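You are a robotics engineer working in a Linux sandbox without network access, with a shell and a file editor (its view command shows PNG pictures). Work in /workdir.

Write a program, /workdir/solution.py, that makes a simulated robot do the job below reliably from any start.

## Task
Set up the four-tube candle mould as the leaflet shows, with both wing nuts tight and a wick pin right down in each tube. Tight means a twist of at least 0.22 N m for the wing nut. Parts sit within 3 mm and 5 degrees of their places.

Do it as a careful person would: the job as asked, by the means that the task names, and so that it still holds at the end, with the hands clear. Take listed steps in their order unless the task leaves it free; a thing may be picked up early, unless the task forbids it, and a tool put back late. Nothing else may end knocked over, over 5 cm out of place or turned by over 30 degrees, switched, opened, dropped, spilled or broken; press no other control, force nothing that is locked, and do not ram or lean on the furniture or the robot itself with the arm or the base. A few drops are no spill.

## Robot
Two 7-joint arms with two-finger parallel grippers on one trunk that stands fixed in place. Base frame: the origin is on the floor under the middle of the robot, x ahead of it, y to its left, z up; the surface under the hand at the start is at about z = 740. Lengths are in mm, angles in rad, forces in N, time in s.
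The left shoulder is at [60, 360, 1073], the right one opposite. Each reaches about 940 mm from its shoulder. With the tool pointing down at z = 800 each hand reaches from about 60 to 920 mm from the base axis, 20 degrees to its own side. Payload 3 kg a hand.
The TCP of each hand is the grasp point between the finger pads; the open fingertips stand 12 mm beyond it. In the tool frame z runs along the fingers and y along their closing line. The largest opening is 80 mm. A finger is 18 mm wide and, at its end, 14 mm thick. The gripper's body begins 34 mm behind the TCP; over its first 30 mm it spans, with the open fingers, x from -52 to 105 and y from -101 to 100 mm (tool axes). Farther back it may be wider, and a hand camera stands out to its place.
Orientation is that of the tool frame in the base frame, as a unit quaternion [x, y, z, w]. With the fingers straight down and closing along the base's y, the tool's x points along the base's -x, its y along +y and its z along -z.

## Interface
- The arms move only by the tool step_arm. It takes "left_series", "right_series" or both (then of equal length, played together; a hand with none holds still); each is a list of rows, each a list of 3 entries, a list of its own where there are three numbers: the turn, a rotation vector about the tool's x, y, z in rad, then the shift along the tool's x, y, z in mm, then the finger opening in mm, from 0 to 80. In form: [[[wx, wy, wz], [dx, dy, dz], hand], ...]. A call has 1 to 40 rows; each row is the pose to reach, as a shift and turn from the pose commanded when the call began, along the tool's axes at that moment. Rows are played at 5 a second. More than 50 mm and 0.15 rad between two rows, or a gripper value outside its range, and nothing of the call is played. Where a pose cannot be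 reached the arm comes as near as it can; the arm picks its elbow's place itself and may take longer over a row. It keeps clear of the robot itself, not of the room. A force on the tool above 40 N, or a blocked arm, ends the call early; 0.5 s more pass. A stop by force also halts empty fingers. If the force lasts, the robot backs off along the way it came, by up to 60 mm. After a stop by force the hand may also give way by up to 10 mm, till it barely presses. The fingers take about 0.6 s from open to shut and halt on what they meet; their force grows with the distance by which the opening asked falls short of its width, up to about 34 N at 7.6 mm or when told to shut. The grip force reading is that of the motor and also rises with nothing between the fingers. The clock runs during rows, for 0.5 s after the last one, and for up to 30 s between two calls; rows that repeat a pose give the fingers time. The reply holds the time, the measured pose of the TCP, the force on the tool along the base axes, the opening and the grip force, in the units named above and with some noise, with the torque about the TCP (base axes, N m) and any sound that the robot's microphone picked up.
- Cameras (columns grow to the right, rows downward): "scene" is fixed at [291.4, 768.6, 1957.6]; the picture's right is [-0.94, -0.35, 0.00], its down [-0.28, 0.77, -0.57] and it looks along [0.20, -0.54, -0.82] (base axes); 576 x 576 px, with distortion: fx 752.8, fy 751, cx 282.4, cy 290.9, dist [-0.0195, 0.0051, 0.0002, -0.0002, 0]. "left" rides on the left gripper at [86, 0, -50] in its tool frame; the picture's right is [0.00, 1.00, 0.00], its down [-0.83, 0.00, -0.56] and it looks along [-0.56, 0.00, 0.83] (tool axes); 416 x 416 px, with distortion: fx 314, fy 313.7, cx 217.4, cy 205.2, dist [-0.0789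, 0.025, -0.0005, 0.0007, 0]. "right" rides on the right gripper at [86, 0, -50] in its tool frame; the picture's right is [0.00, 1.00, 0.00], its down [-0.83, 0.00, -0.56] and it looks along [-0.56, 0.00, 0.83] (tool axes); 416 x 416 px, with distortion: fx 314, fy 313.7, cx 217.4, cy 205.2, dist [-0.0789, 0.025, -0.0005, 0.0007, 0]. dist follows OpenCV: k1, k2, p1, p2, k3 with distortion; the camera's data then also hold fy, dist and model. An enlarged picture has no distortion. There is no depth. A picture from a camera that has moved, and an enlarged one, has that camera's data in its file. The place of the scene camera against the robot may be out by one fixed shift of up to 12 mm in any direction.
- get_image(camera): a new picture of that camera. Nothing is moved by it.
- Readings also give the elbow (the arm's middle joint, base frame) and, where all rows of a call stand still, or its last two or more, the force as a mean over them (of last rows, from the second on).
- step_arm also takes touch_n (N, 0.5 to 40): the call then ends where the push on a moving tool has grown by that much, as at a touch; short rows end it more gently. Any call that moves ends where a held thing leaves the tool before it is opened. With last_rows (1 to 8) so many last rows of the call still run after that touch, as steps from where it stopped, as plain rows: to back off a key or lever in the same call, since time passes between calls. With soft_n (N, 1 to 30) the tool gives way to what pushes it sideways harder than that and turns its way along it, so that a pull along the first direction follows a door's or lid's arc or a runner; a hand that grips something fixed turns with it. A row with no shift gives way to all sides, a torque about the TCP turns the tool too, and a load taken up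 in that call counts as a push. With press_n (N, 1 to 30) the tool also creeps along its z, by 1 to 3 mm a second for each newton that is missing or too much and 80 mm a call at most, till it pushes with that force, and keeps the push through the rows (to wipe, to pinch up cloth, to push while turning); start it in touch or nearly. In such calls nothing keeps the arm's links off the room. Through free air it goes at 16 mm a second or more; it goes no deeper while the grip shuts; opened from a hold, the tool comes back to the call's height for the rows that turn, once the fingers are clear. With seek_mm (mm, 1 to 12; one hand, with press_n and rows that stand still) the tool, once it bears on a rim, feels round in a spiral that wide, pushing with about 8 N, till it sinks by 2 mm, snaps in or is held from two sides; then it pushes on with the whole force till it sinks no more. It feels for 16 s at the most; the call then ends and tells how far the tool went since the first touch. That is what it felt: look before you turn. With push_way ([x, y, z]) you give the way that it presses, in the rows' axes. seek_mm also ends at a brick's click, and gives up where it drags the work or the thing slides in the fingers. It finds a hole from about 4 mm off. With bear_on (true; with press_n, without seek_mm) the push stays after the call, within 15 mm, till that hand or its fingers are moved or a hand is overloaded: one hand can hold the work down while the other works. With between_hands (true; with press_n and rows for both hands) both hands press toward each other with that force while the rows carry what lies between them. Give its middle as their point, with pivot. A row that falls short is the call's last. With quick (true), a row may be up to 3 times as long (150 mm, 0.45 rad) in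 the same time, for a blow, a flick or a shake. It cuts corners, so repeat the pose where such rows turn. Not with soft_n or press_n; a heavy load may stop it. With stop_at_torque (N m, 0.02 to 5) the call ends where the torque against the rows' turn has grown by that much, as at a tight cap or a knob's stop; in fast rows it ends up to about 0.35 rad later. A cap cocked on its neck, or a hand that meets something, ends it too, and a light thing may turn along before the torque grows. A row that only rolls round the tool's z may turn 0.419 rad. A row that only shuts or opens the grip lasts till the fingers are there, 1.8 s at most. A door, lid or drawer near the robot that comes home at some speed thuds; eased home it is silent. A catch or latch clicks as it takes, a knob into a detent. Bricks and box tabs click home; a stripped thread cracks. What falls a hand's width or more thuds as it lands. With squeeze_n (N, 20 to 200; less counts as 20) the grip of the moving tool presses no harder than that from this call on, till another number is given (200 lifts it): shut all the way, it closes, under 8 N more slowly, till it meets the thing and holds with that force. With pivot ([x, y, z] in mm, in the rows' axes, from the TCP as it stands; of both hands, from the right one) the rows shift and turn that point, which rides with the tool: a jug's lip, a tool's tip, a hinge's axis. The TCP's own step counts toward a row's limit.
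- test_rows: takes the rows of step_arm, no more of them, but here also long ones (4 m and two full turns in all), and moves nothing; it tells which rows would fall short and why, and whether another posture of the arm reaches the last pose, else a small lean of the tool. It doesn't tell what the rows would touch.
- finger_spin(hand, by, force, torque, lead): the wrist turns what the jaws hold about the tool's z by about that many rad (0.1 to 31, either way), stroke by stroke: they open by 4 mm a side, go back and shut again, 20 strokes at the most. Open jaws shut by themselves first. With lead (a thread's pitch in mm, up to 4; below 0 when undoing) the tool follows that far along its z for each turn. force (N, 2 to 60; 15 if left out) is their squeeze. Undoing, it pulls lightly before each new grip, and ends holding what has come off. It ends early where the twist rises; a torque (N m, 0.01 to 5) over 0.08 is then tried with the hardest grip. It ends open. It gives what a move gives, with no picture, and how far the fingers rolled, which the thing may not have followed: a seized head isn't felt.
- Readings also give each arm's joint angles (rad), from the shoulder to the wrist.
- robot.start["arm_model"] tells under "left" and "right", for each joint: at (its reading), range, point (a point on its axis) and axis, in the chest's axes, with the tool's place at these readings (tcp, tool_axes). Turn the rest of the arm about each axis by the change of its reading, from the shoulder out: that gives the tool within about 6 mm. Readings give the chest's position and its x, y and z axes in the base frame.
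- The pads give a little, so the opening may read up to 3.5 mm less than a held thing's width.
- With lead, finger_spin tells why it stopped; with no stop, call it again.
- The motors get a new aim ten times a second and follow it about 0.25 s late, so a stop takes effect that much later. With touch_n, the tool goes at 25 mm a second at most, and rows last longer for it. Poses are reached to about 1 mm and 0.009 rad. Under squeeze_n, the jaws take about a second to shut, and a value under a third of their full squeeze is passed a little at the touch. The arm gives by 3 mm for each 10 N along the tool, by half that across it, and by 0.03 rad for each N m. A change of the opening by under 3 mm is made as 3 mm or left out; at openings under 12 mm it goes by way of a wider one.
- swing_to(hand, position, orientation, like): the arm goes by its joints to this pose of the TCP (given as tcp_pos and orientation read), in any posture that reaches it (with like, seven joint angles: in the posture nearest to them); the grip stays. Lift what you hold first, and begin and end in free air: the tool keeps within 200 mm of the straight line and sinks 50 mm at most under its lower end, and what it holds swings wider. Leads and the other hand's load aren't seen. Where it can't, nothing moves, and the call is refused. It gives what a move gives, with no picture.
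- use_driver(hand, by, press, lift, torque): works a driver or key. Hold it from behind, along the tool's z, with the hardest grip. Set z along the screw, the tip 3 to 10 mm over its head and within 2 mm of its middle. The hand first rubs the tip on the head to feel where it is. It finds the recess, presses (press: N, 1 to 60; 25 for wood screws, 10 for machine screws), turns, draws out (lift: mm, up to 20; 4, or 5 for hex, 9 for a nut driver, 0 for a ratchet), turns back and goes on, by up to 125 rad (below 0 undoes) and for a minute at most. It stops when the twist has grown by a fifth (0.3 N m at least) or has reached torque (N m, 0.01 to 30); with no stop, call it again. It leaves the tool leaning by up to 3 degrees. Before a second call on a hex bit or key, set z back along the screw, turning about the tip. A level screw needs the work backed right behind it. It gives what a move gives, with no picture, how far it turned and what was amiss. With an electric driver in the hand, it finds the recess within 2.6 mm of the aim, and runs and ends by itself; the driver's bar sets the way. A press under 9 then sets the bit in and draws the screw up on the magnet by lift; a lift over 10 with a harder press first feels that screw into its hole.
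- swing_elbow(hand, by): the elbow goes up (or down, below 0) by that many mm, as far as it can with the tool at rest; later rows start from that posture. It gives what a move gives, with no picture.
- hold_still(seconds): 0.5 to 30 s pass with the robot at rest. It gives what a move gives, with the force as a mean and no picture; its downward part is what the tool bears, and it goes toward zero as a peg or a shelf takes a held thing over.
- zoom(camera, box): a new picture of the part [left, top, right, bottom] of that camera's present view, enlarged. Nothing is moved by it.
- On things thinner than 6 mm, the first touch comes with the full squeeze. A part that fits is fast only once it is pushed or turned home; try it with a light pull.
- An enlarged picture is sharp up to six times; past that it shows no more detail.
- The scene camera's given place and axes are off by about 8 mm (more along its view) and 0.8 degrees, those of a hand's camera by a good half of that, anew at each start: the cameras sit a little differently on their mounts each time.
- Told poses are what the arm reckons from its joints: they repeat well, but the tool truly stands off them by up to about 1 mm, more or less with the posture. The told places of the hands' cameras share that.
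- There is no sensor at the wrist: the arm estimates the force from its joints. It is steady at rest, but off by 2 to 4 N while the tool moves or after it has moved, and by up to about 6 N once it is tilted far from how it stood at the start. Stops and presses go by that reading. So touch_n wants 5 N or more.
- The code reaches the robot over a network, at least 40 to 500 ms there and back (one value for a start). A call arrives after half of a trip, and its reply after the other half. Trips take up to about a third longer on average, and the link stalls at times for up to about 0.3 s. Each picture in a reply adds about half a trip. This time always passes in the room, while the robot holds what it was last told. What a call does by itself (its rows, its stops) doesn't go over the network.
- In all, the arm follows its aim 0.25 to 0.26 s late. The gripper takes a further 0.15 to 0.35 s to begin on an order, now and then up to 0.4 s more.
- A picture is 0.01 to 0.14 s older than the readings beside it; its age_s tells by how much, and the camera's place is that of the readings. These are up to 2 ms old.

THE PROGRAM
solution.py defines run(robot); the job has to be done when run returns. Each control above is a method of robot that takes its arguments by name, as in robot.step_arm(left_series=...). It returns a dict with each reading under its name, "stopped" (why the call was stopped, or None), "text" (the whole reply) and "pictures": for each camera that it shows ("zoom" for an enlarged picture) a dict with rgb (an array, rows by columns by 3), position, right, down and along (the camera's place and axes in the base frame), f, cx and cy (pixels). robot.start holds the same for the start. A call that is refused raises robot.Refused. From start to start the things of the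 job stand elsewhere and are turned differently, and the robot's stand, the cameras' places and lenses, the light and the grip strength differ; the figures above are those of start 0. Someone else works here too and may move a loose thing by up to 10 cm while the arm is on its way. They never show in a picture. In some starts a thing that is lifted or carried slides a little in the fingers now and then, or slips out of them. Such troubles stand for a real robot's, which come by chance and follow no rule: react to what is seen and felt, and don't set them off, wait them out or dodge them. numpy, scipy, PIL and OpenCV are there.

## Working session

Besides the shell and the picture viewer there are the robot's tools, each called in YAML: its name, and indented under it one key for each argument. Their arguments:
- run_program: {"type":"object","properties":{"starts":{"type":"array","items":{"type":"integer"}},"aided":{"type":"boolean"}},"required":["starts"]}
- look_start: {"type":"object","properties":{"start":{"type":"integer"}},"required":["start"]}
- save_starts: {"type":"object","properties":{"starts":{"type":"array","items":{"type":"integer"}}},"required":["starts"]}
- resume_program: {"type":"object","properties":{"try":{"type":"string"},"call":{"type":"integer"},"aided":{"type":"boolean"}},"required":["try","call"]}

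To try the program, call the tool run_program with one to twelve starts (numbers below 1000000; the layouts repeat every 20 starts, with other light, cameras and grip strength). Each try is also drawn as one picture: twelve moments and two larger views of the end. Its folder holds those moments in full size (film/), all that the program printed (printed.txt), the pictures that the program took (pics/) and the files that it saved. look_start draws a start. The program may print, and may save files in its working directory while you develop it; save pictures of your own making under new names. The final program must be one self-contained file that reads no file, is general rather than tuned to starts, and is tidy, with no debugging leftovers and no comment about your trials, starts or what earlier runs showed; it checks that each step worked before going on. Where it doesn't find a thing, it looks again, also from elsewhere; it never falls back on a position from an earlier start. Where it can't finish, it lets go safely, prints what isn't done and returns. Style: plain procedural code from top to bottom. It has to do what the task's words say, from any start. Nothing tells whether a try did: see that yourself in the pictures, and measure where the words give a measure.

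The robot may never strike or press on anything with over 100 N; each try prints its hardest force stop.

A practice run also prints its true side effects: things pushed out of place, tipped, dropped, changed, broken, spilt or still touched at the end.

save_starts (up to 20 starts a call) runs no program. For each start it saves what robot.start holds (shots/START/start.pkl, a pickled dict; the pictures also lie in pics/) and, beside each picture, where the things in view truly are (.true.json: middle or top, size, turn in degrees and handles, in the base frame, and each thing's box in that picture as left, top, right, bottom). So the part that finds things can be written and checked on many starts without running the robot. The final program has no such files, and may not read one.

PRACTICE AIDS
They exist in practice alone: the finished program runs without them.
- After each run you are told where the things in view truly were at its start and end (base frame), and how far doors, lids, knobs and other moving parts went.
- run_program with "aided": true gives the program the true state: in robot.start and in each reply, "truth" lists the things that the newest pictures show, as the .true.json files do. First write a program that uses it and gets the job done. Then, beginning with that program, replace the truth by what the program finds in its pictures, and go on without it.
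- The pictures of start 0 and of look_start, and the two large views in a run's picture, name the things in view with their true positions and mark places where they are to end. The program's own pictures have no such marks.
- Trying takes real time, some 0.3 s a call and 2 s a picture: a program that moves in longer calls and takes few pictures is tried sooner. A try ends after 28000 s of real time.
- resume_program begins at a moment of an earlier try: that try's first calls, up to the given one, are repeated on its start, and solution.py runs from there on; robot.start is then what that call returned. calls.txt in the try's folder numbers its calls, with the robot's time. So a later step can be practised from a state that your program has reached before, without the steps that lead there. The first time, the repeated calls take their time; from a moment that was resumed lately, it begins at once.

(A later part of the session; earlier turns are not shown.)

```bash
cd /workdir && wc -l src/*.py && cat src/10_core.py src/15_hand.py
```

```text
  257 src/10_core.py
   10 src/15_hand.py
   76 src/20_calibrate.py
  145 src/30_parts.py
  172 src/40_sight.py
  154 src/45_search.py
  368 src/50_plan.py
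  101 src/60_look.py
  240 src/70_handle.py
  120 src/75_nuts.py
   76 src/80_steps.py
   96 src/90_run.py
 1815 total
import cv2
import numpy as np
from scipy.optimize import least_squares
from scipy.spatial.transform import Rotation

HANDS = ("left", "right")
OTHER = {"left": "right", "right": "left"}
SIDE = {"left": 1.0, "right": -1.0}
UP = np.array([0.0, 0.0, 1.0])
TABLE = 740.0
TRAY = TABLE + 4.0

ARM = {hand: {"grip": 80.0, "mount": np.zeros(6), "held": None} for hand in HANDS}
WORLD = {}
THINGS = []
FAILED_POSES = []
HAND_SKINS = {}


class Trouble(Exception):
    """A step did not work out."""


# ---------------------------------------------------------------- geometry

def turn(axis, degrees):
    return Rotation.from_rotvec(np.radians(degrees) * np.asarray(axis, float)).as_matrix()


def rot_z(degrees):
    return turn(UP, degrees)


def pose(position, rotation=np.eye(3)):
    matrix = np.eye(4)
    matrix[:3, :3], matrix[:3, 3] = rotation, position
    return matrix


def apply(matrix, points):
    return np.asarray(points, float) @ matrix[:3, :3].T + matrix[:3, 3]


def shifted(matrix, offset):
    return pose(matrix[:3, 3] + offset, matrix[:3, :3])


def unit(vectors):
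    return vectors / (np.linalg.norm(vectors, axis=-1, keepdims=True) + 1e-12)


def heading(vector):
    return np.degrees(np.arctan2(vector[1], vector[0]))


def wrap(degrees, period=360.0):
    return (degrees + period / 2) % period - period / 2


def alike(first, second, millimetres, degrees):
    """Whether two poses differ by less than a distance and an angle."""
    cosine = (np.trace(first[:3, :3].T @ second[:3, :3]) - 1) / 2
    return np.linalg.norm(first[:3, 3] - second[:3, 3]) < millimetres and cosine > np.cos(np.radians(degrees))


def tool_down(yaw, pitch=0.0):
    """Fingers down; a positive pitch lifts the camera and points the fingers to its side."""
    return rot_z(yaw) @ np.diag([-1.0, 1.0, -1.0]) @ turn([0, 1, 0], pitch)


def middle_yaw(hand, matrix):
    """The yaw at which the wrist is in the middle of its roll, at the place of a tool pose."""
    return heading(matrix[:3, 3] - [60, 360 * SIDE[hand], 0]) - 45 * SIDE[hand]


def tool_yaw(hand, matrix):
    """The yaw of a tool pose, counted within the span that the wrist can roll through."""
    middle = middle_yaw(hand, matrix)
    return middle + wrap(heading(matrix[:3, 1]) - 90 - middle)


# ---------------------------------------------------------------- arms

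def forward(hand, angles):
    """The tool's pose, and each joint's axis and a point on it, at these joint angles."""
    model = WORLD["arm_model"][hand]
    turns = Rotation.from_rotvec(unit(np.array(model["axis"])) * (angles - model["at"])[:, None]).as_matrix()
    chain, axes, points = pose(WORLD["chest"]), [], []
    for axis, point, rotation in zip(model["axis"], model["point"], turns):
        axes.append(chain[:3, :3] @ axis)
        points.append(apply(chain, point))
        chain = chain @ pose(point - rotation @ point, rotation)
    return chain @ pose(model["tcp"], np.array(model["tool_axes"]).T), np.array(axes), np.array(points)


def posture(hand, target, near=None, swivel=0.0):
    """Joint angles for a tool pose, clear of the joint limits; None if there are none.

    The elbow is on top, unless the search sets out from angles near by, or swivel lets it wander sideways.
    """
    low, high = (np.array(WORLD["arm_model"][hand]["range"]) + [0.04, -0.04]).T
    low[3] = 0.6 if near is None else min(0.6, near[3])
    azimuth = middle_yaw(hand, target) + 45 * SIDE[hand]
    roll = SIDE[hand] * (tool_yaw(hand, target) - azimuth)
    angles = np.array([-SIDE[hand] * np.radians(azimuth), 0.3, 0, 2.0, 0, 0.8, np.radians(roll)]) if near is None else near
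    ease, misses = np.array([1, 1, swivel, 1, 1, 1, 1]), [np.inf] * 4
    while len(misses) < 5 or misses[-1] < 0.8 * misses[-5]:
        tool, axes, points = forward(hand, angles)
        error = np.r_[(target[:3, 3] - tool[:3, 3]) / 300,
                      Rotation.from_matrix(target[:3, :3] @ tool[:3, :3].T).as_rotvec()]
        misses.append(np.linalg.norm(error))
        if misses[-1] < 0.003:
            return angles
        free, motions = ease, np.c_[np.cross(axes, tool[:3, 3] - points) / 300, axes].T
        for _ in range(2):
            jacobian = motions * free
            step = free * (jacobian.T @ np.linalg.solve(jacobian @ jacobian.T + 0.002 * np.eye(6), error))
            free = free * ~((angles <= low) & (step < 0) | (angles >= high) & (step > 0))
        angles = np.clip(angles + step * 0.5 / max(0.5, np.abs(step).max()), low, high)
    return None


def any_posture(hand, target, near=None):
    angles = posture(hand, target, near)
    return posture(hand, target, near, 0.4) if angles is None else angles


def note(reply):
    """Keep the readings of a reply."""
    for hand in HANDS:
        rotation = Rotation.from_quat(reply[hand + "_orientation"]).as_matrix()
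        ARM[hand].update(pose=pose(reply[hand + "_tcp_pos"], rotation),
                         opening=reply[hand + "_opening"],
                         force=np.array(reply[hand + "_wrist_force"]),
                         moment=np.array(reply[hand + "_moment"]),
                         angles=np.array(reply[hand + "_joint angles"]))
        if ARM[hand]["held"]:
            ARM[hand]["held"]["place"] = ARM[hand]["pose"] @ ARM[hand]["hold"]
    return reply


def path(hand, start, end, stride=35.0):
    """Tool poses along a straight line, rolling the way round that the wrist allows."""
    yaws = tool_yaw(hand, start), tool_yaw(hand, end)
    first, last = rot_z(-yaws[0]) @ start[:3, :3], rot_z(-yaws[1]) @ end[:3, :3]
    lean = Rotation.from_matrix(last @ first.T).as_rotvec()
    shift = end[:3, 3] - start[:3, 3]
    roll = wrap(yaws[1] - yaws[0]) if alike(start, end, np.inf, 70) else yaws[1] - yaws[0]
    count = int(max(np.linalg.norm(shift) / stride, (np.radians(abs(roll)) + np.linalg.norm(lean)) / 0.13)) + 1
    return [pose(start[:3, 3] + share * shift,
                 rot_z(yaws[0] + share * roll) @ Rotation.from_rotvec(share * lean).as_matrix() @ first)
            for share in np.arange(1, count + 1) / count]


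def play(robot, paths, **options):
    """Play a list of tool poses for one hand or both, and return why it stopped, if it did."""
    length = max(len(poses) for poses in paths.values())
    bases = {hand: ARM[hand]["pose"] for hand in paths}
    done = 0
    while done < length:
        series, count = {}, min(40, length - done)
        for hand, poses in paths.items():
            steps = [np.linalg.inv(bases[hand]) @ poses[min(k, len(poses) - 1)] for k in range(done, done + count)]
            turns = [Rotation.from_matrix(step[:3, :3]).as_rotvec() for step in steps]
            series[hand] = [[w.tolist(), step[:3, 3].tolist(), float(ARM[hand]["grip"])] for w, step in zip(turns, steps)]
            count = min([count] + [k + 1 for k, w in enumerate(turns) if np.linalg.norm(w) > 2.9])
        reply = note(robot.step_arm(**{hand + "_series": rows[:count] for hand, rows in series.items()}, **options))
        if reply["stopped"]:
            return reply["stopped"]
        done += count
        bases = {hand: poses[min(done, len(poses)) - 1] for hand, poses in paths.items()}
    return None


def move(robot, hand, *targets, stride=35.0, rest=1, **options):
    """Go through the given tool poses in straight lines."""
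    poses, start = [], ARM[hand]["pose"]
    for target in targets:
        poses += path(hand, start, target, stride)
        start = target
    return play(robot, {hand: poses + poses[-1:] * rest}, **options)


def fingers(robot, hand, opening):
    ARM[hand]["grip"] = opening
    play(robot, {hand: [ARM[hand]["pose"]]})


def is_at(hand, target, millimetres):
    return alike(ARM[hand]["pose"], target, millimetres, 3)


# ---------------------------------------------------------------- cameras

def view_of(hand, picture):
    """A picture together with the place of its camera, as told."""
    left, _, right = np.linalg.svd(np.array([picture["right"], picture["down"], picture["along"]]).T)
    return {"hand": hand, "rgb": np.asarray(picture["rgb"]), "told": pose(picture["position"], left @ right),
            "focal": np.array([picture["f"], picture.get("fy", picture["f"])]),
            "centre": np.array([picture["cx"], picture["cy"]]) - 0.5,
            "dist": np.array(picture.get("dist", np.zeros(5)), float),
            "tool": ARM[hand]["pose"], "opening": ARM[hand]["opening"]}


def mounted(view, mount):
    """The view with its camera's true place: mount is a shift in mm and a turn in 1/300 rad."""
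    return dict(view, camera=view["told"] @ pose(mount[:3], Rotation.from_rotvec(mount[3:] / 300).as_matrix()))


def project(view, points):
    local = (np.asarray(points, float) - view["camera"][:3, 3]) @ view["camera"][:3, :3]
    depth = np.maximum(local[..., 2], 1e-3)
    x, y = np.clip(local[..., 0] / depth, -1.5, 1.5), np.clip(local[..., 1] / depth, -1.5, 1.5)
    k1, k2, p1, p2, k3 = view["dist"]
    r2 = x * x + y * y
    scale = 1 + r2 * (k1 + r2 * (k2 + r2 * k3))
    bent = np.stack([x * scale + 2 * p1 * x * y + p2 * (r2 + 2 * x * x),
                     y * scale + p1 * (r2 + 2 * y * y) + 2 * p2 * x * y], -1)
    return view["centre"] + view["focal"] * bent


def rays(view, pixels):
    flat = (np.asarray(pixels, float).reshape(-1, 1, 2) - view["centre"]) / view["focal"]
    flat = cv2.undistortPoints(flat, np.eye(3), view["dist"]).reshape(-1, 2)
    return unit(np.c_[flat, np.ones(len(flat))] @ view["camera"][:3, :3].T)


def picture(robot, hand):
    return mounted(view_of(hand, robot.get_image(camera=hand)["pictures"][hand]), ARM[hand]["mount"])


def close_up(robot, hand, points, margin=12.0):
    """An enlarged picture that takes in these points, as far as the camera sees them."""
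    lens = ARM[hand]["lens"]
    now = mounted(dict(lens, told=ARM[hand]["pose"] @ np.linalg.inv(lens["tool"]) @ lens["told"]), ARM[hand]["mount"])
    size = lens["rgb"].shape[0]
    pixels = np.clip(project(now, points).reshape(-1, 2), 0, size)
    half = np.clip(np.ptp(pixels, axis=0).max() / 2 + margin, size / 12, size / 2)
    middle = np.clip((pixels.min(0) + pixels.max(0)) / 2, half, size - half)
    reply = robot.zoom(camera=hand, box=[int(round(v)) for v in np.r_[middle - half, middle + half]])
    return mounted(view_of(hand, reply["pictures"]["zoom"]), ARM[hand]["mount"])


def aim(point, distance, yaw, pitch):
    """The tool pose from which the hand's camera looks at a point."""
    rotation = tool_down(yaw, pitch)
    return pose(np.asarray(point, float) - rotation @ (np.array([86, 0, -50]) + distance * np.array([-0.5625, 0, 0.8268])),
                rotation)


def wake(robot):
    WORLD["arm_model"] = robot.start["arm_model"]
    WORLD["chest"] = np.array(robot.start["chest position"])
    note(robot.start)
    for hand in HANDS:
        ARM[hand]["lens"] = view_of(hand, robot.start["pictures"][hand])



def hand_boxes(opening):
    """Boxes in the tool frame that hold the hand: four for the fingers, then the rest."""
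    inner = opening / 2
    spans = [((-9, inner, -9), (9, inner + 14, 12)), ((-9, -inner - 14, -9), (9, -inner, 12)),
             ((-11, inner, -36), (11, inner + 27, -9)), ((-11, -inner - 27, -36), (11, -inner, -9)),
             ((-22, -103, -102), (22, 103, -34)), ((-53, -19, -80), (-20, 19, -38)),
             ((74, -17, -78), (110, 17, -38)), ((20, -12, -90), (80, 12, -55))]
    return np.array(spans, float)
```

```bash
cd /workdir && cat src/30_parts.py src/40_sight.py
```

```text
# ---------------------------------------------------------------- the shapes of the things

def lathe(profile, colour, x=0.0):
    """A turned piece: a polygon of (radius, height) round an upright axis. Colour None cuts it out."""
    return {"outline": np.array(profile, float), "colour": colour, "place": pose([x, 0, 0]), "span": None}


def rod(radius, low, high, colour, x=0.0):
    return lathe([(0, low), (radius, low), (radius, high), (0, high)], colour, x)


def plate(xs, ys, span, colour, corner=0.0):
    """A level rectangle with rounded corners, between two heights."""
    outline = []
    for k, (i, j) in enumerate(((1, 1), (0, 1), (0, 0), (1, 0))):
        angles = np.radians(90 * k + np.linspace(0, 90, 4 if corner else 1))
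        centre = np.array([xs[i] + corner * (1 - 2 * i), ys[j] + corner * (1 - 2 * j)])
        outline += list(centre + corner * np.c_[np.cos(angles), np.sin(angles)])
    return {"outline": np.array(outline), "colour": colour, "place": np.eye(4), "span": span}


def fin(outline, thickness, colour):
    """An upright polygon of (x, height)."""
    return {"outline": np.array(outline, float), "colour": colour, "place": pose([0, 0, 0], turn([1, 0, 0], 90)),
            "span": (-thickness / 2, thickness / 2)}


def within(outline, u, v):
    odd = np.zeros(np.shape(u), bool)
    for (u0, v0), (u1, v1) in zip(outline, np.roll(outline, -1, 0)):
        if v0 != v1:
            odd ^= ((v0 > v) != (v1 > v)) & (u < u0 + (v - v0) * (u1 - u0) / (v1 - v0))
    return odd


def solid_at(pieces, points):
    solid = np.zeros(points.shape[:-1], bool)
    for piece in pieces:
        x, y, z = np.moveaxis(apply(np.linalg.inv(piece["place"]), points), -1, 0)
        if piece["span"] is None:
            inside = within(piece["outline"], np.hypot(x, y), z)
        else:
            inside = within(piece["outline"], x, y) & (z > piece["span"][0]) & (z < piece["span"][1])
        solid = solid | inside if piece["colour"] else solid & ~inside
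    return solid


def along_outline(outline, spacing):
    """Points along a polygon, and its direction at each."""
    points, ways = [], []
    for start, end in zip(outline, np.roll(outline, -1, 0)):
        count = int(np.ceil(np.linalg.norm(end - start) / spacing))
        points += [start + (end - start) * (k + 0.5) / count for k in range(count)]
        ways += [unit(end - start)] * count
    return np.array(points), np.array(ways)


def ring(radius, height, spacing):
    count = max(int(2 * np.pi * radius / spacing), 10)
    angles = 2 * np.pi * np.arange(count) / count
    return (np.c_[radius * np.cos(angles), radius * np.sin(angles), np.full(count, height)],
            np.c_[-np.sin(angles), np.cos(angles), np.zeros(count)])


def piece_edges(piece, spacing, eye=None):
    """Points on a piece's edges with their directions; with an eye, also on its round sides' outlines."""
    outline, place = piece["outline"], piece["place"]
    if piece["span"] is None:
        curves = [ring(radius, height, spacing) for radius, height in outline if radius > 0]
        for (radius, low), (other, high) in zip(outline, np.roll(outline, -1, 0)):
            if eye is not None and piece["colour"] and radius == other > 0 and high > low:
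                gaze = eye[:2] - place[:2, 3]
                heights = np.arange(low + spacing / 2, high, spacing)
                for side in (-1, 1):
                    angle = np.radians(heading(gaze)) + side * np.arccos(min(radius / (np.hypot(*gaze) + 1e-6), 1))
                    line = heights[:, None] * UP + radius * np.array([np.cos(angle), np.sin(angle), 0])
                    curves.append((line, 0 * line + UP))
    else:
        points, ways = along_outline(outline, spacing)
        curves = [(np.c_[points, np.full(len(points), level)], np.c_[ways, np.zeros(len(ways))])
                  for level in piece["span"]]
    points, ways = (np.concatenate(column) for column in zip(*curves))
    return apply(place, points), ways @ place[:3, :3].T


def piece_skin(piece, spacing):
    """Points spread over a piece's surface."""
    rim, _ = along_outline(piece["outline"], spacing)
    if piece["span"] is None:
        points = [ring(radius, height, spacing)[0] for radius, height in rim if radius > 0]
    else:
        low, high = piece["span"]
        grid = np.stack(np.meshgrid(*(np.arange(a + spacing / 2, b, spacing) for a, b in zip(rim.min(0), rim.max(0)))), -1)
        face = grid[within(piece["outline"], grid[..., 0], grid[..., 1])]
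        points = [np.c_[face, np.full(len(face), level)] for level in (low, high)]
        points += [np.c_[rim, np.full(len(rim), level)] for level in np.linspace(low, high, int((high - low) / spacing) + 2)]
    return apply(piece["place"], np.concatenate(points))


def shape(pieces, spacing):
    """A thing's pieces, with points on its surface, the colour at each, and a box round it."""
    cuts = [dict(piece, colour="any") for piece in pieces if not piece["colour"]]
    skins = [(piece_skin(piece, 1.5 * spacing), piece["colour"]) for piece in pieces if piece["colour"]]
    skin = np.concatenate([points for points, _ in skins])
    colours = np.concatenate([[colour] * len(points) for points, colour in skins])
    kept = ~solid_at(cuts, skin - 0.01 * UP) & ~solid_at(cuts, skin + 0.01 * UP)
    edges = np.concatenate([piece_edges(piece, 1.5)[0] for piece in pieces])
    return {"pieces": pieces, "spacing": spacing, "skin": skin[kept], "colours": colours[kept], "edges": edges,
            "box": np.array([edges.min(0), edges.max(0)])}


SLOTS = (-78.0, -26.0, 26.0, 78.0)
STUDS = (-125.0, 125.0)
WING = np.array([(7.5, 2), (16, 5), (20.6, 12.7), (20.6, 20.4), (17, 23), (12.6, 20.6), (6.5, 12)])

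SHAPES = {
    "frame": shape(
        [plate((-140, 140), (-42.5, 42.5), (0, 14), "green", 7)]
        + [lathe([(0, 6), (20.5, 6), (20.5, 12), (21.9, 14), (0, 14)], None, x) for x in SLOTS]
        + [lathe([(0, 14), (7, 14), (7, 128), (4, 128), (4, 161.8), (2.9, 162.8), (0, 162.8)], "any", x) for x in STUDS],
        3.0),
    "former": shape(
        [lathe([(1.9, 0), (20, 0), (20, 18), (14.65, 18), (14.65, 27), (12.85, 30), (11.8, 30), (1.9, 18)], "red")], 1.8),
    "tube": shape([lathe([(14.95, 0), (17, 0), (17, 110), (14.95, 110)], "steel")], 2.0),
    "trough": shape(
        [plate((-138, 138), (-28, 28), (0, 9.2), "grey", 7), plate((-107, 107), (-28, 28), (9.2, 24.6), "grey"),
         plate((-104, 104), (-25, 25), (9.2, 24.6), None)]
        + [lathe([(0, 0), (17.4, 0), (17.4, 6), (14.4, 6), (14.4, 8), (15.4, 9.2), (0, 9.2)], None, x) for x in SLOTS]
        + [lathe([(0, 0), (4.8, 0), (4.8, 8), (5.8, 9.2), (0, 9.2)], None, x) for x in STUDS], 3.0),
    "spacer": shape([lathe([(5.6, 0), (9, 0), (9, 17), (5.6, 17), (4.5, 15.9), (4.5, 1.1)], "white")], 1.2),
    "nut": shape([lathe([(4.3, 0), (8, 0), (8, 12), (4.3, 12)], "brass"),
                  fin(WING, 3.8, "brass"), fin(WING * [-1, 1], 3.8, "brass")], 1.2),
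    "pin": shape([lathe([(0, 3.4), (6.5, 3.4), (6.5, 29), (5, 31.5), (0, 31.5)], "dark"), rod(1.5, -121.5, -3.5, "any"),
                  plate((-18.8, 18.8), (-2.5, 2.5), (0, 3.4), "brass"),
                  fin([(-11, -3.5), (11, -3.5), (14, 0), (-14, 0)], 5, "brass")], 1.5),
    "block": shape([plate((-112.5, 112.5), (-23, 23), (0, 44), "wood", 4)], 4.0),
    "left tray": shape([plate((-150, 150), (-125, 125), (0, 12), "teal", 19),
                        plate((-145, 145), (-120, 120), (4, 12), None, 14)], 4.0),
    "right tray": shape([plate((-160, 160), (-125, 125), (0, 12), "teal", 19),
                         plate((-155, 155), (-120, 120), (4, 12), None, 14)], 4.0),
    "leaflet": shape([dict(plate((0, 305), (-210, 210), (-1, 0), "white"), place=pose([0, 0, 4], turn([0, 1, 0], -60)))],
                     6.0),
}


# ---------------------------------------------------------------- seeing things

# Each colour's span of log(red / green), of log(blue / green) and of log(brightness / the picture's usual one).
COLOURS = {"red": ((0.45, 9), (-0.25, 9), (-9, 9)), "green": ((-0.36, -0.03), (-0.13, 0.11), (-9, 0.4)),
           "brass": ((0.0, 0.5), (-9, -0.36), (-9, 9)), "wood": ((0.04, 0.3), (-0.42, -0.12), (0.2, 9)),
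           "dark": ((-0.2, 0.14), (0.0, 0.28), (-9, 0.0)), "white": ((-0.16, 0.12), (-0.1, 0.17), (0.3, 9)),
           "grey": ((-0.17, 0.11), (-0.05, 0.22), (-0.3, 9)), "teal": ((-9, -0.38), (-0.1, 9), (-9, 9)),
           "steel": ((-0.6, 0.2), (-0.08, 0.3), (-9, 9))}


def things(*kinds):
    return [thing for thing in THINGS if thing["kind"] in kinds]


def middle_of(thing):
    return apply(thing["place"], SHAPES[thing["kind"]]["box"].mean(0))


def skin_of(thing):
    return apply(thing["place"], SHAPES[thing["kind"]]["skin"])


def carry_parts(thing):
    """The parts that sit in a thing, if it is the frame, moved along to where that is."""
    parts = [part for part in THINGS if "seat" in part and thing["kind"] == "frame"]
    for part in parts:
        part["place"] = thing["place"] @ part["seat"]
    return parts


def unhidden(points, eye, screens):
    """Which points an eye sees past the given things."""
    steps = np.r_[0.7:30:1.0, 30:220:2.5]
    ways, seen = unit(eye - points), np.ones(len(points), bool)
    for screen in screens:
        low, high = SHAPES[screen["kind"]]["box"]
        near = np.linalg.norm(np.cross(middle_of(screen) - points, ways), axis=1) < np.linalg.norm(high - low) / 2
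        samples = apply(np.linalg.inv(screen["place"]), points[near, None] + ways[near, None] * steps[:, None])
        solid = ((samples > low) & (samples < high)).all(-1)
        solid[solid] = solid_at(SHAPES[screen["kind"]]["pieces"], samples[solid])
        seen[near] &= ~solid.any(1)
    return seen


def edges_of(thing, eye):
    """Points on a thing's edges and outline as an eye would have them, and the directions there."""
    form, place = SHAPES[thing["kind"]], thing["place"]
    curves = [piece_edges(piece, form["spacing"], apply(np.linalg.inv(place), eye)) for piece in form["pieces"]]
    points, ways = (np.concatenate(column) for column in zip(*curves))
    return apply(place, points), ways @ place[:3, :3].T


def shown(view, thing, points):
    """Which of a thing's points a view shows; a view with a focus shows only what is near that."""
    seen = in_sight(view, project(view, points))
    if "focus" in view:
        seen &= np.linalg.norm(points - view["focus"], axis=1) < view["reach"]
    screens = [thing] + [other for other in THINGS if other is not thing]
    seen[seen] = unhidden(points[seen], view["camera"][:3, 3], screens)
    return seen


def edge_map(image, blur, power):
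    """Edge strength at each pixel as a vector at twice the gradient's angle; power 1 levels all strong edges."""
    smooth = cv2.GaussianBlur(image.astype(np.float32), (0, 0), blur)
    gx, gy = cv2.Scharr(smooth, cv2.CV_32F, 1, 0), cv2.Scharr(smooth, cv2.CV_32F, 0, 1)
    xx, yy, xy = (gx * gx).sum(-1), (gy * gy).sum(-1), (gx * gy).sum(-1)
    grain = 4 * np.percentile(np.append((xx + yy)[xx + yy > 0], np.float32(1)), 35)
    return np.stack([xx - yy, 2 * xy], -1) / grain / ((xx + yy) / grain + 1)[..., None] ** power


def edge_codes(ways):
    """What edge_map gives on an edge that runs along each of these flat directions."""
    x, y = np.moveaxis(unit(ways), -1, 0)
    return np.stack([y * y - x * x, -2 * x * y], -1)


def colour_map(view, colour):
    """How surely each pixel has a colour, from 0 to 1."""
    red, green, blue = np.moveaxis(np.log(cv2.GaussianBlur(view["rgb"].astype(np.float32), (0, 0), 0.7) + 4), -1, 0)
    light = np.logaddexp(np.logaddexp(red, green), blue)
    sureness = np.ones_like(red)
    for value, (low, high), soft in zip((red - green, blue - green, light - np.median(light)), COLOURS[colour],
                                        (0.06, 0.06, 0.2)):
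        sureness *= np.clip(np.minimum(value - low, high - value) / soft + 0.5, 0, 1)
    return sureness


def look_up(image, pixels):
    """An image's values at rows of pixels."""
    return cv2.remap(image, pixels.astype(np.float32), None, cv2.INTER_LINEAR)


def outline_in(view, thing):
    """The points on a thing's edges that a view shows, with their pixels and edge codes."""
    curves = [edges_of(part, view["camera"][:3, 3]) for part in [thing] + carry_parts(thing)]
    points, ways = (np.concatenate(column) for column in zip(*curves))
    seen = shown(view, thing, points)
    pixels = project(view, points[seen])
    return points[seen], pixels, edge_codes(project(view, points[seen] + 0.1 * ways[seen]) - pixels)


def nudge(step, pivot):
    """The motion by a shift in mm and a turn in degrees, both given in the frame of the pivot."""
    return pivot @ pose(step[:3], turn(step[3:], 1.0)) @ np.linalg.inv(pivot)


def fit(thing, views, slack, pivot=None):
    """Move a thing's place a little, till its edges lie on those in the pictures.

    slack is how far it is likely to be off along and round the pivot's axes, by default level ones at its middle.
    """
    random = np.random.default_rng(0)
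    pivot = pose(skin_of(thing).mean(0)) if pivot is None else pivot
    slack, start = np.array(slack, float), thing["place"]
    mean = np.zeros(6)
    for share, runs in ((1.0, 2), (0.45, 3), (0.08, 1)):
        base, terms = mean, []
        for view in views:
            points, pixels, codes = outline_in(view, thing)
            if len(points) > 8:
                slopes = np.stack([project(view, apply(nudge(0.1 * step, pivot), points)) - pixels
                                   for step in np.eye(6)]) / 0.1
                reach = share * np.sqrt(((slack[:, None, None] * slopes) ** 2).sum(0).mean())
                kept = slice(None, None, len(points) * len(views) // 1200 + 1)
                terms.append((edge_map(view["rgb"], np.clip(reach / 5, 0.9, 3.5), 0.85), pixels[kept], codes[kept],
                              slopes[:, kept]))
        if not terms:
            return

        def merit(trials):
            total = sum(np.einsum("tpc,pc->t", look_up(edges, pixels + np.tensordot(trials - base, slopes, 1)), codes)
                        for edges, pixels, codes, slopes in terms)
            return np.log(np.maximum(total, 1e-3)) - 0.004 * ((trials / (slack + 1e-9)) ** 2).sum(1)

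        ends = [base]
        for _ in range(runs):
            mean, spread = base, np.diag(share * slack)
            for _ in range(7):
                trials = mean + random.normal(size=(250, 6)) @ spread
                best = trials[np.argsort(-merit(trials))[:20]]
                spread = np.linalg.qr((best - 0.5 * best[0] - 0.5 * best.mean(0)) / np.sqrt(20), mode="r")
                mean = 0.5 * best[0] + 0.5 * best.mean(0)
            ends.append(mean)
        mean = ends[np.argmax(merit(np.array(ends)))]
        thing["place"] = nudge(mean, pivot) @ start


def support(thing, views):
    """How well the pictures bear out a thing's edges where it is thought to be, from 0 to 1."""
    values = [np.zeros(5)]
    for view in views:
        _, pixels, codes = outline_in(view, thing)
        if len(pixels):
            values.append((look_up(edge_map(view["rgb"], 0.9, 1.0), pixels[None])[0] * codes).sum(-1))
    return np.concatenate(values).mean()


def colour_share(thing, views):
    """How much of a thing's visible surface has its colour in the pictures."""
    colours, shares = SHAPES[thing["kind"]]["colours"], []
    for colour in set(colours) - {"any"}:
        skin = skin_of(thing)[colours == colour]
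        skin, values = skin[::len(skin) // 200 + 1], [np.zeros(1)]
        for view in views:
            pixels = project(view, skin[shown(view, thing, skin)])
            if len(pixels):
                values.append(look_up(colour_map(view, colour), pixels[None])[0])
        shares.append(np.concatenate(values).mean())
    return np.mean(shares)
```

```bash
cd /workdir && cat src/70_handle.py
```

```text
# ---------------------------------------------------------------- taking and putting

# For each part: the height of its seat in the frame, how far above that it enters, and round which height and how
# widely the mould's edges are looked at to aim it.
SEATS = {"former": (6.0, 8.0, 14, 48), "tube": (24.0, 12.0, 28, 32), "trough": (128.0, 35.0, 134, 170),
         "spacer": (137.2, 25.6, 156, 14), "nut": (154.2, 8.6, 158, 14), "pin": (137.2, 122.0, 137, 40)}
# How far a held thing may have slid along and swung round the tool's axes, the likeliest first.
HELD_SLACKS = ((1.5, 0.4, 1.5, 0.7, 2.5, 0.7), (2, 0.4, 9, 0.7, 2.5, 0.7), (5, 0.4, 6, 1, 10, 1), (6, 1, 6, 5, 18, 6))


def mould():
    return things("frame")[0]["place"]


def has_slipped(hand):
    return bool(ARM[hand]["held"]) and ARM[hand]["opening"] < max(ARM[hand]["width"] - 6, 0.4 * ARM[hand]["width"])


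def check_hold(hand):
    if has_slipped(hand):
        raise Trouble("the %s slipped out of the fingers" % ARM[hand]["held"]["kind"])


def creep(robot, hand, *targets, stride=2.0, touch=7.0):
    """Go on slowly, as far as the last pose or till something is touched."""
    move(robot, hand, *targets, stride=stride, touch_n=touch)
    check_hold(hand)


def press(robot, hand, poses, force, **options):
    """Go through tool poses while pushing straight down."""
    play(robot, {hand: poses}, press_n=force, push_way=(-ARM[hand]["pose"][2, :3]).tolist(), **options)
    check_hold(hand)


def tips_height(tool):
    return apply(tool, [[-9, 0, 12], [9, 0, 12]])[:, 2].min()


def rise_over(thing, tool, way):
    """How far the tool has to draw back for its fingertips to be level with a thing's top."""
    return (skin_of(thing)[:, 2].max() - tips_height(tool)) / way[2]


def take(robot, plan):
    """Come over a thing, see exactly where it is, grip it and lift it."""
    hand, thing, target = plan["hand"], plan["thing"], plan["tool"]
    kind, way = thing["kind"], way_out(target, plan["slanted"])
    rise = rise_over(thing, target, way)
    back = max(RUN_IN * plan["slanted"], rise + 20)
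    travel(robot, hand, shifted(target, back * way), plan["opening"])
    if plan["slanted"]:
        go(robot, hand, shifted(target, (rise + 20) * way), stride=15.0)
    before, views = thing["place"], [close_up(robot, hand, skin_of(thing))]
    fit(thing, views, np.array(thing["slack"]) * [1, 1, 0.25, 1, 1, 1])
    seen = thing["place"] @ np.linalg.inv(before) @ target
    moved = seen[:3, 3] - target[:3, 3]
    target = pose(seen[:3, 3], rot_z(heading(seen[:3, 1]) - heading(target[:3, 1])) @ target[:3, :3])
    target[2, 3] = max(target[2, 3] - 0.7, plan["tool"][2, 3])
    there = support(thing, views) > 0.5
    if not there or np.linalg.norm(moved) > 2 and gap_cost(target, plan["slanted"], plan["opening"], surroundings(thing)) > 9:
        go(robot, hand, shifted(plan["tool"], back * way), stride=15.0)
        if not there:
            forget(thing)
        raise Trouble("the %s is no longer where it was seen" % kind)
    creep(robot, hand, shifted(target, (rise + 4) * way), target, stride=4.0, touch=8.0)
    if is_at(hand, target, 3):
        if tips_height(target) < floor_at(target[:3, 3]) + 2 and not upright(thing):
            creep(robot, hand, shifted(target, -4 * UP), stride=1.0, touch=6.0)
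            target = ARM[hand]["pose"]
        fingers(robot, hand, 0)
    if not max(plan["width"] - 4.5, 0.6) < ARM[hand]["opening"] < plan["width"] + 2.5:
        fingers(robot, hand, plan["opening"])
        go(robot, hand, shifted(ARM[hand]["pose"], back * way), stride=15.0)
        forget(thing)
        raise Trouble("the fingers did not get hold of the %s" % kind)
    plan["origin"], thing["moves"] = thing["place"], thing.get("moves", 0) + 1
    ARM[hand].update(held=thing, hold=np.linalg.inv(target) @ thing["place"], width=ARM[hand]["opening"])
    lift = 70 if kind == "pin" and upright(thing) else back - 15
    go(robot, hand, shifted(target, 4 * UP), shifted(target, 4 * UP + lift * way), stride=10.0)


def sight_held(hand, view):
    """Correct where the held thing sits in the fingers, where it may have slid or swung, and tell whether it shows."""
    thing, tool = ARM[hand]["held"], ARM[hand]["pose"]
    check_hold(hand)
    is_pin, guess = thing["kind"] == "pin", thing["place"]
    views = [dict(view, focus=tool[:3, 3], reach=65) if is_pin else view]
    best, place = support(thing, views), guess
    for rank, slack in enumerate(HELD_SLACKS):
        if rank == 0 or best < (0.55 if is_pin else 0.68):
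            thing["place"] = guess
            if is_pin:
                fit(thing, views, (0, 0, 0, 0, 0, 9), guess)
            fit(thing, views, slack, tool)
            worth = support(thing, views) - 0.03 * rank
            best, place = (worth, thing["place"]) if worth > best else (best, place)
    known = best > (0.44 if is_pin else 0.52)
    thing["place"] = place if known else guess
    ARM[hand]["hold"] = np.linalg.inv(tool) @ thing["place"]
    return known


def sight_mould(view, focus, reach, doubt):
    """Correct the mould's place by its edges round a point, and tell whether they are there."""
    frame, views = things("frame")[0], [dict(view, focus=focus, reach=reach)]
    before = frame["place"]
    while len(outline_in(views[0], frame)[0]) < 28 and views[0]["reach"] < 100:
        views[0]["reach"] += 12
    frame["place"] = shifted(before, (TABLE - before[2, 3]) * UP)
    fit(frame, views, doubt * np.array([1, 1, 0.4, 0, 0, 0.33 if reach > 100 else 0.07]), pose(focus))
    there = support(frame, views) > 0.4
    frame["place"] = frame["place"] if there else before
    carry_parts(frame)
    return there


def over(hand, place, height):
    """The tool pose that brings the held thing so high over a place."""
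    return shifted(place @ np.linalg.inv(ARM[hand]["hold"]), height * UP)


def height_over(thing, seat):
    return thing["place"][2, 3] - (mould() @ seat)[2, 3]


def line_up(robot, hand, seat):
    """Bring the held part just over the height at which it enters its seat, by looking at both."""
    part = ARM[hand]["held"]
    _, entry, mouth, reach = SEATS[part["kind"]]
    inward = np.sign(mould()[:2, 1] @ ([60, 360 * SIDE[hand]] - mould()[:2, 3]))
    beside = pose([0, 50 * inward * (part["kind"] == "trough"), 0])
    travel(robot, hand, over(hand, mould() @ beside @ seat, entry + 32))
    for first in (True, False):
        focus = apply(mould(), [seat[0, 3], 0, mouth])
        view = close_up(robot, hand, np.concatenate([skin_of(part), focus + ring(min(reach, 80), 0, 5)[0]]))
        if not sight_held(hand, view):
            raise Trouble("the %s does not sit in the fingers as it should" % part["kind"])
        if (first or part["kind"] != "trough") and not sight_mould(view, focus, reach, 1.5 if first else 0.5):
            find_frame(robot)
            raise Trouble("the mould was not where it had been seen")
        if first:
            go(robot, hand, over(hand, mould() @ seat, entry + 18), over(hand, mould() @ seat, entry + 12), stride=10.0)


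def let_go(robot, hand):
    """Open the fingers and draw them up from the thing."""
    thing = ARM[hand]["held"]
    ARM[hand]["held"] = None
    fingers(robot, hand, int(ARM[hand]["width"]) + 10)
    go(robot, hand, shifted(ARM[hand]["pose"], (rise_over(thing, ARM[hand]["pose"], UP) + 25) * UP), stride=10.0)


def spun_like(goal, thing):
    """A place turned about its own axis as a thing is, which may have rolled in the fingers."""
    return goal @ pose([0, 0, 0], rot_z(heading(thing["place"][:3, 0] @ goal[:3, :3])))


def set_down(robot, hand, goal, tool):
    """Put the held part down on the table for the time being, with the tool in about the given pose."""
    part = ARM[hand]["held"]
    travel(robot, hand, shifted(tool, 35 * UP))
    known = sight_held(hand, close_up(robot, hand, skin_of(part)))
    goal = spun_like(goal, part) if goal[2, 2] > 0.8 else shifted(part["place"], (goal - part["place"])[:3, 3])
    creep(robot, hand, over(hand, goal, 10), over(hand, goal, -3))
    if known and skin_of(part)[:, 2].min() > floor_at(goal[:3, 3]) + 12:
        go(robot, hand, over(hand, goal, 32), stride=15.0)
        raise Trouble("something is in the way of the %s" % part["kind"])
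    let_go(robot, hand)
    part.update(place=goal, slack=(4, 4, 4, 8, 8, 8), studied=False)
    if goal[2, 2] > 0.8:
        part["place"] = pose([goal[0, 3], goal[1, 3], floor_at(goal[:3, 3])], rot_z(heading(goal[:3, 0])))
        part["slack"] = (4, 4, 0, 0, 0, 0 if part["kind"] in TURNED else 12)
    if not known:
        forget(part)
        raise Trouble("the %s was put down unseen" % part["kind"])


def feed_pin(robot, hand, goal):
    """Lower the held pin to a place in a tube; if its tip lands beside the former's funnel, try to either side."""
    pin, seat = ARM[hand]["held"], seat_of("pin", 0)
    level = shifted(goal, (mould() @ seat - goal)[2, 3] * UP)
    across = unit(np.cross(ARM[hand]["pose"][:3, 1], UP))
    for offset in (0, 7, -7, 12, -12):
        aside, height = shifted(level, offset * across), height_over(pin, seat)
        creep(robot, hand, over(hand, aside, height), over(hand, aside, 14), over(hand, goal, 0), stride=4.0)
        if height_over(pin, seat) < 16.5:
            return
        go(robot, hand, shifted(ARM[hand]["pose"], 10 * UP), stride=5.0)
    go(robot, hand, over(hand, level, height_over(pin, seat)), over(hand, level, SEATS["pin"][1] + 32), stride=10.0)
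    raise Trouble("the pin did not find its way into the former")


def stand_in_tube(robot, hand, goal, tool):
    """Stand a pin that is held from the side in a tube, from where it can be taken from above."""
    pin = ARM[hand]["held"]
    travel(robot, hand, shifted(tool, (SEATS["pin"][1] + 30) * UP))
    if not sight_held(hand, close_up(robot, hand, skin_of(pin))):
        raise Trouble("the pin does not sit in the fingers as it should")
    goal = spun_like(goal, pin)
    feed_pin(robot, hand, goal)
    let_go(robot, hand)
    pin["place"] = pose([goal[0, 3], goal[1, 3], mould()[2, 3] + SEATS["pin"][0]], rot_z(heading(goal[:3, 0])))
    pin["slack"] = (4, 4, 4, 1, 1, 22)


def sits_right(robot, hand, part, seat):
    """Whether a picture shows a part in its seat; if so it counts as a part of the mould from now on."""
    views, spin = [close_up(robot, hand, skin_of(part))], 0 if part["kind"] in TURNED else 3
    for guess in (mould() @ seat, part["place"]):
        part["place"], part["slack"] = guess, (1.5, 1.5, 2, 3, 3, spin)
        fit(part, views, part["slack"])
        if support(part, views) > 0.5:
            if alike(part["place"], mould() @ seat, 2.6, 3.5):
                part["seat"] = seat
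                carry_parts(things("frame")[0])
            break
    return "seat" in part


def put_in(robot, hand, seat):
    """Lower the held part into its seat, feeling for the way in if it catches, and let go."""
    part = ARM[hand]["held"]
    kind, entry = part["kind"], SEATS[part["kind"]][1]
    line_up(robot, hand, seat)
    if kind == "pin":
        feed_pin(robot, hand, shifted(mould() @ seat, -5 * UP))
    else:
        creep(robot, hand, over(hand, mould() @ seat, entry + 3), over(hand, mould() @ seat, -5))
    for _ in range(2):
        if height_over(part, seat) > 2:
            press(robot, hand, [ARM[hand]["pose"]] * 3, 10, seek_mm=2.5)
    if height_over(part, seat) > (6 if kind == "pin" else entry - 4):
        go(robot, hand, shifted(ARM[hand]["pose"], (entry + 25 - height_over(part, seat)) * UP), stride=10.0)
        raise Trouble("the %s did not go in" % kind)
    let_go(robot, hand)
    if not sits_right(robot, hand, part, seat):
        raise Trouble("the %s does not sit right" % kind)
```

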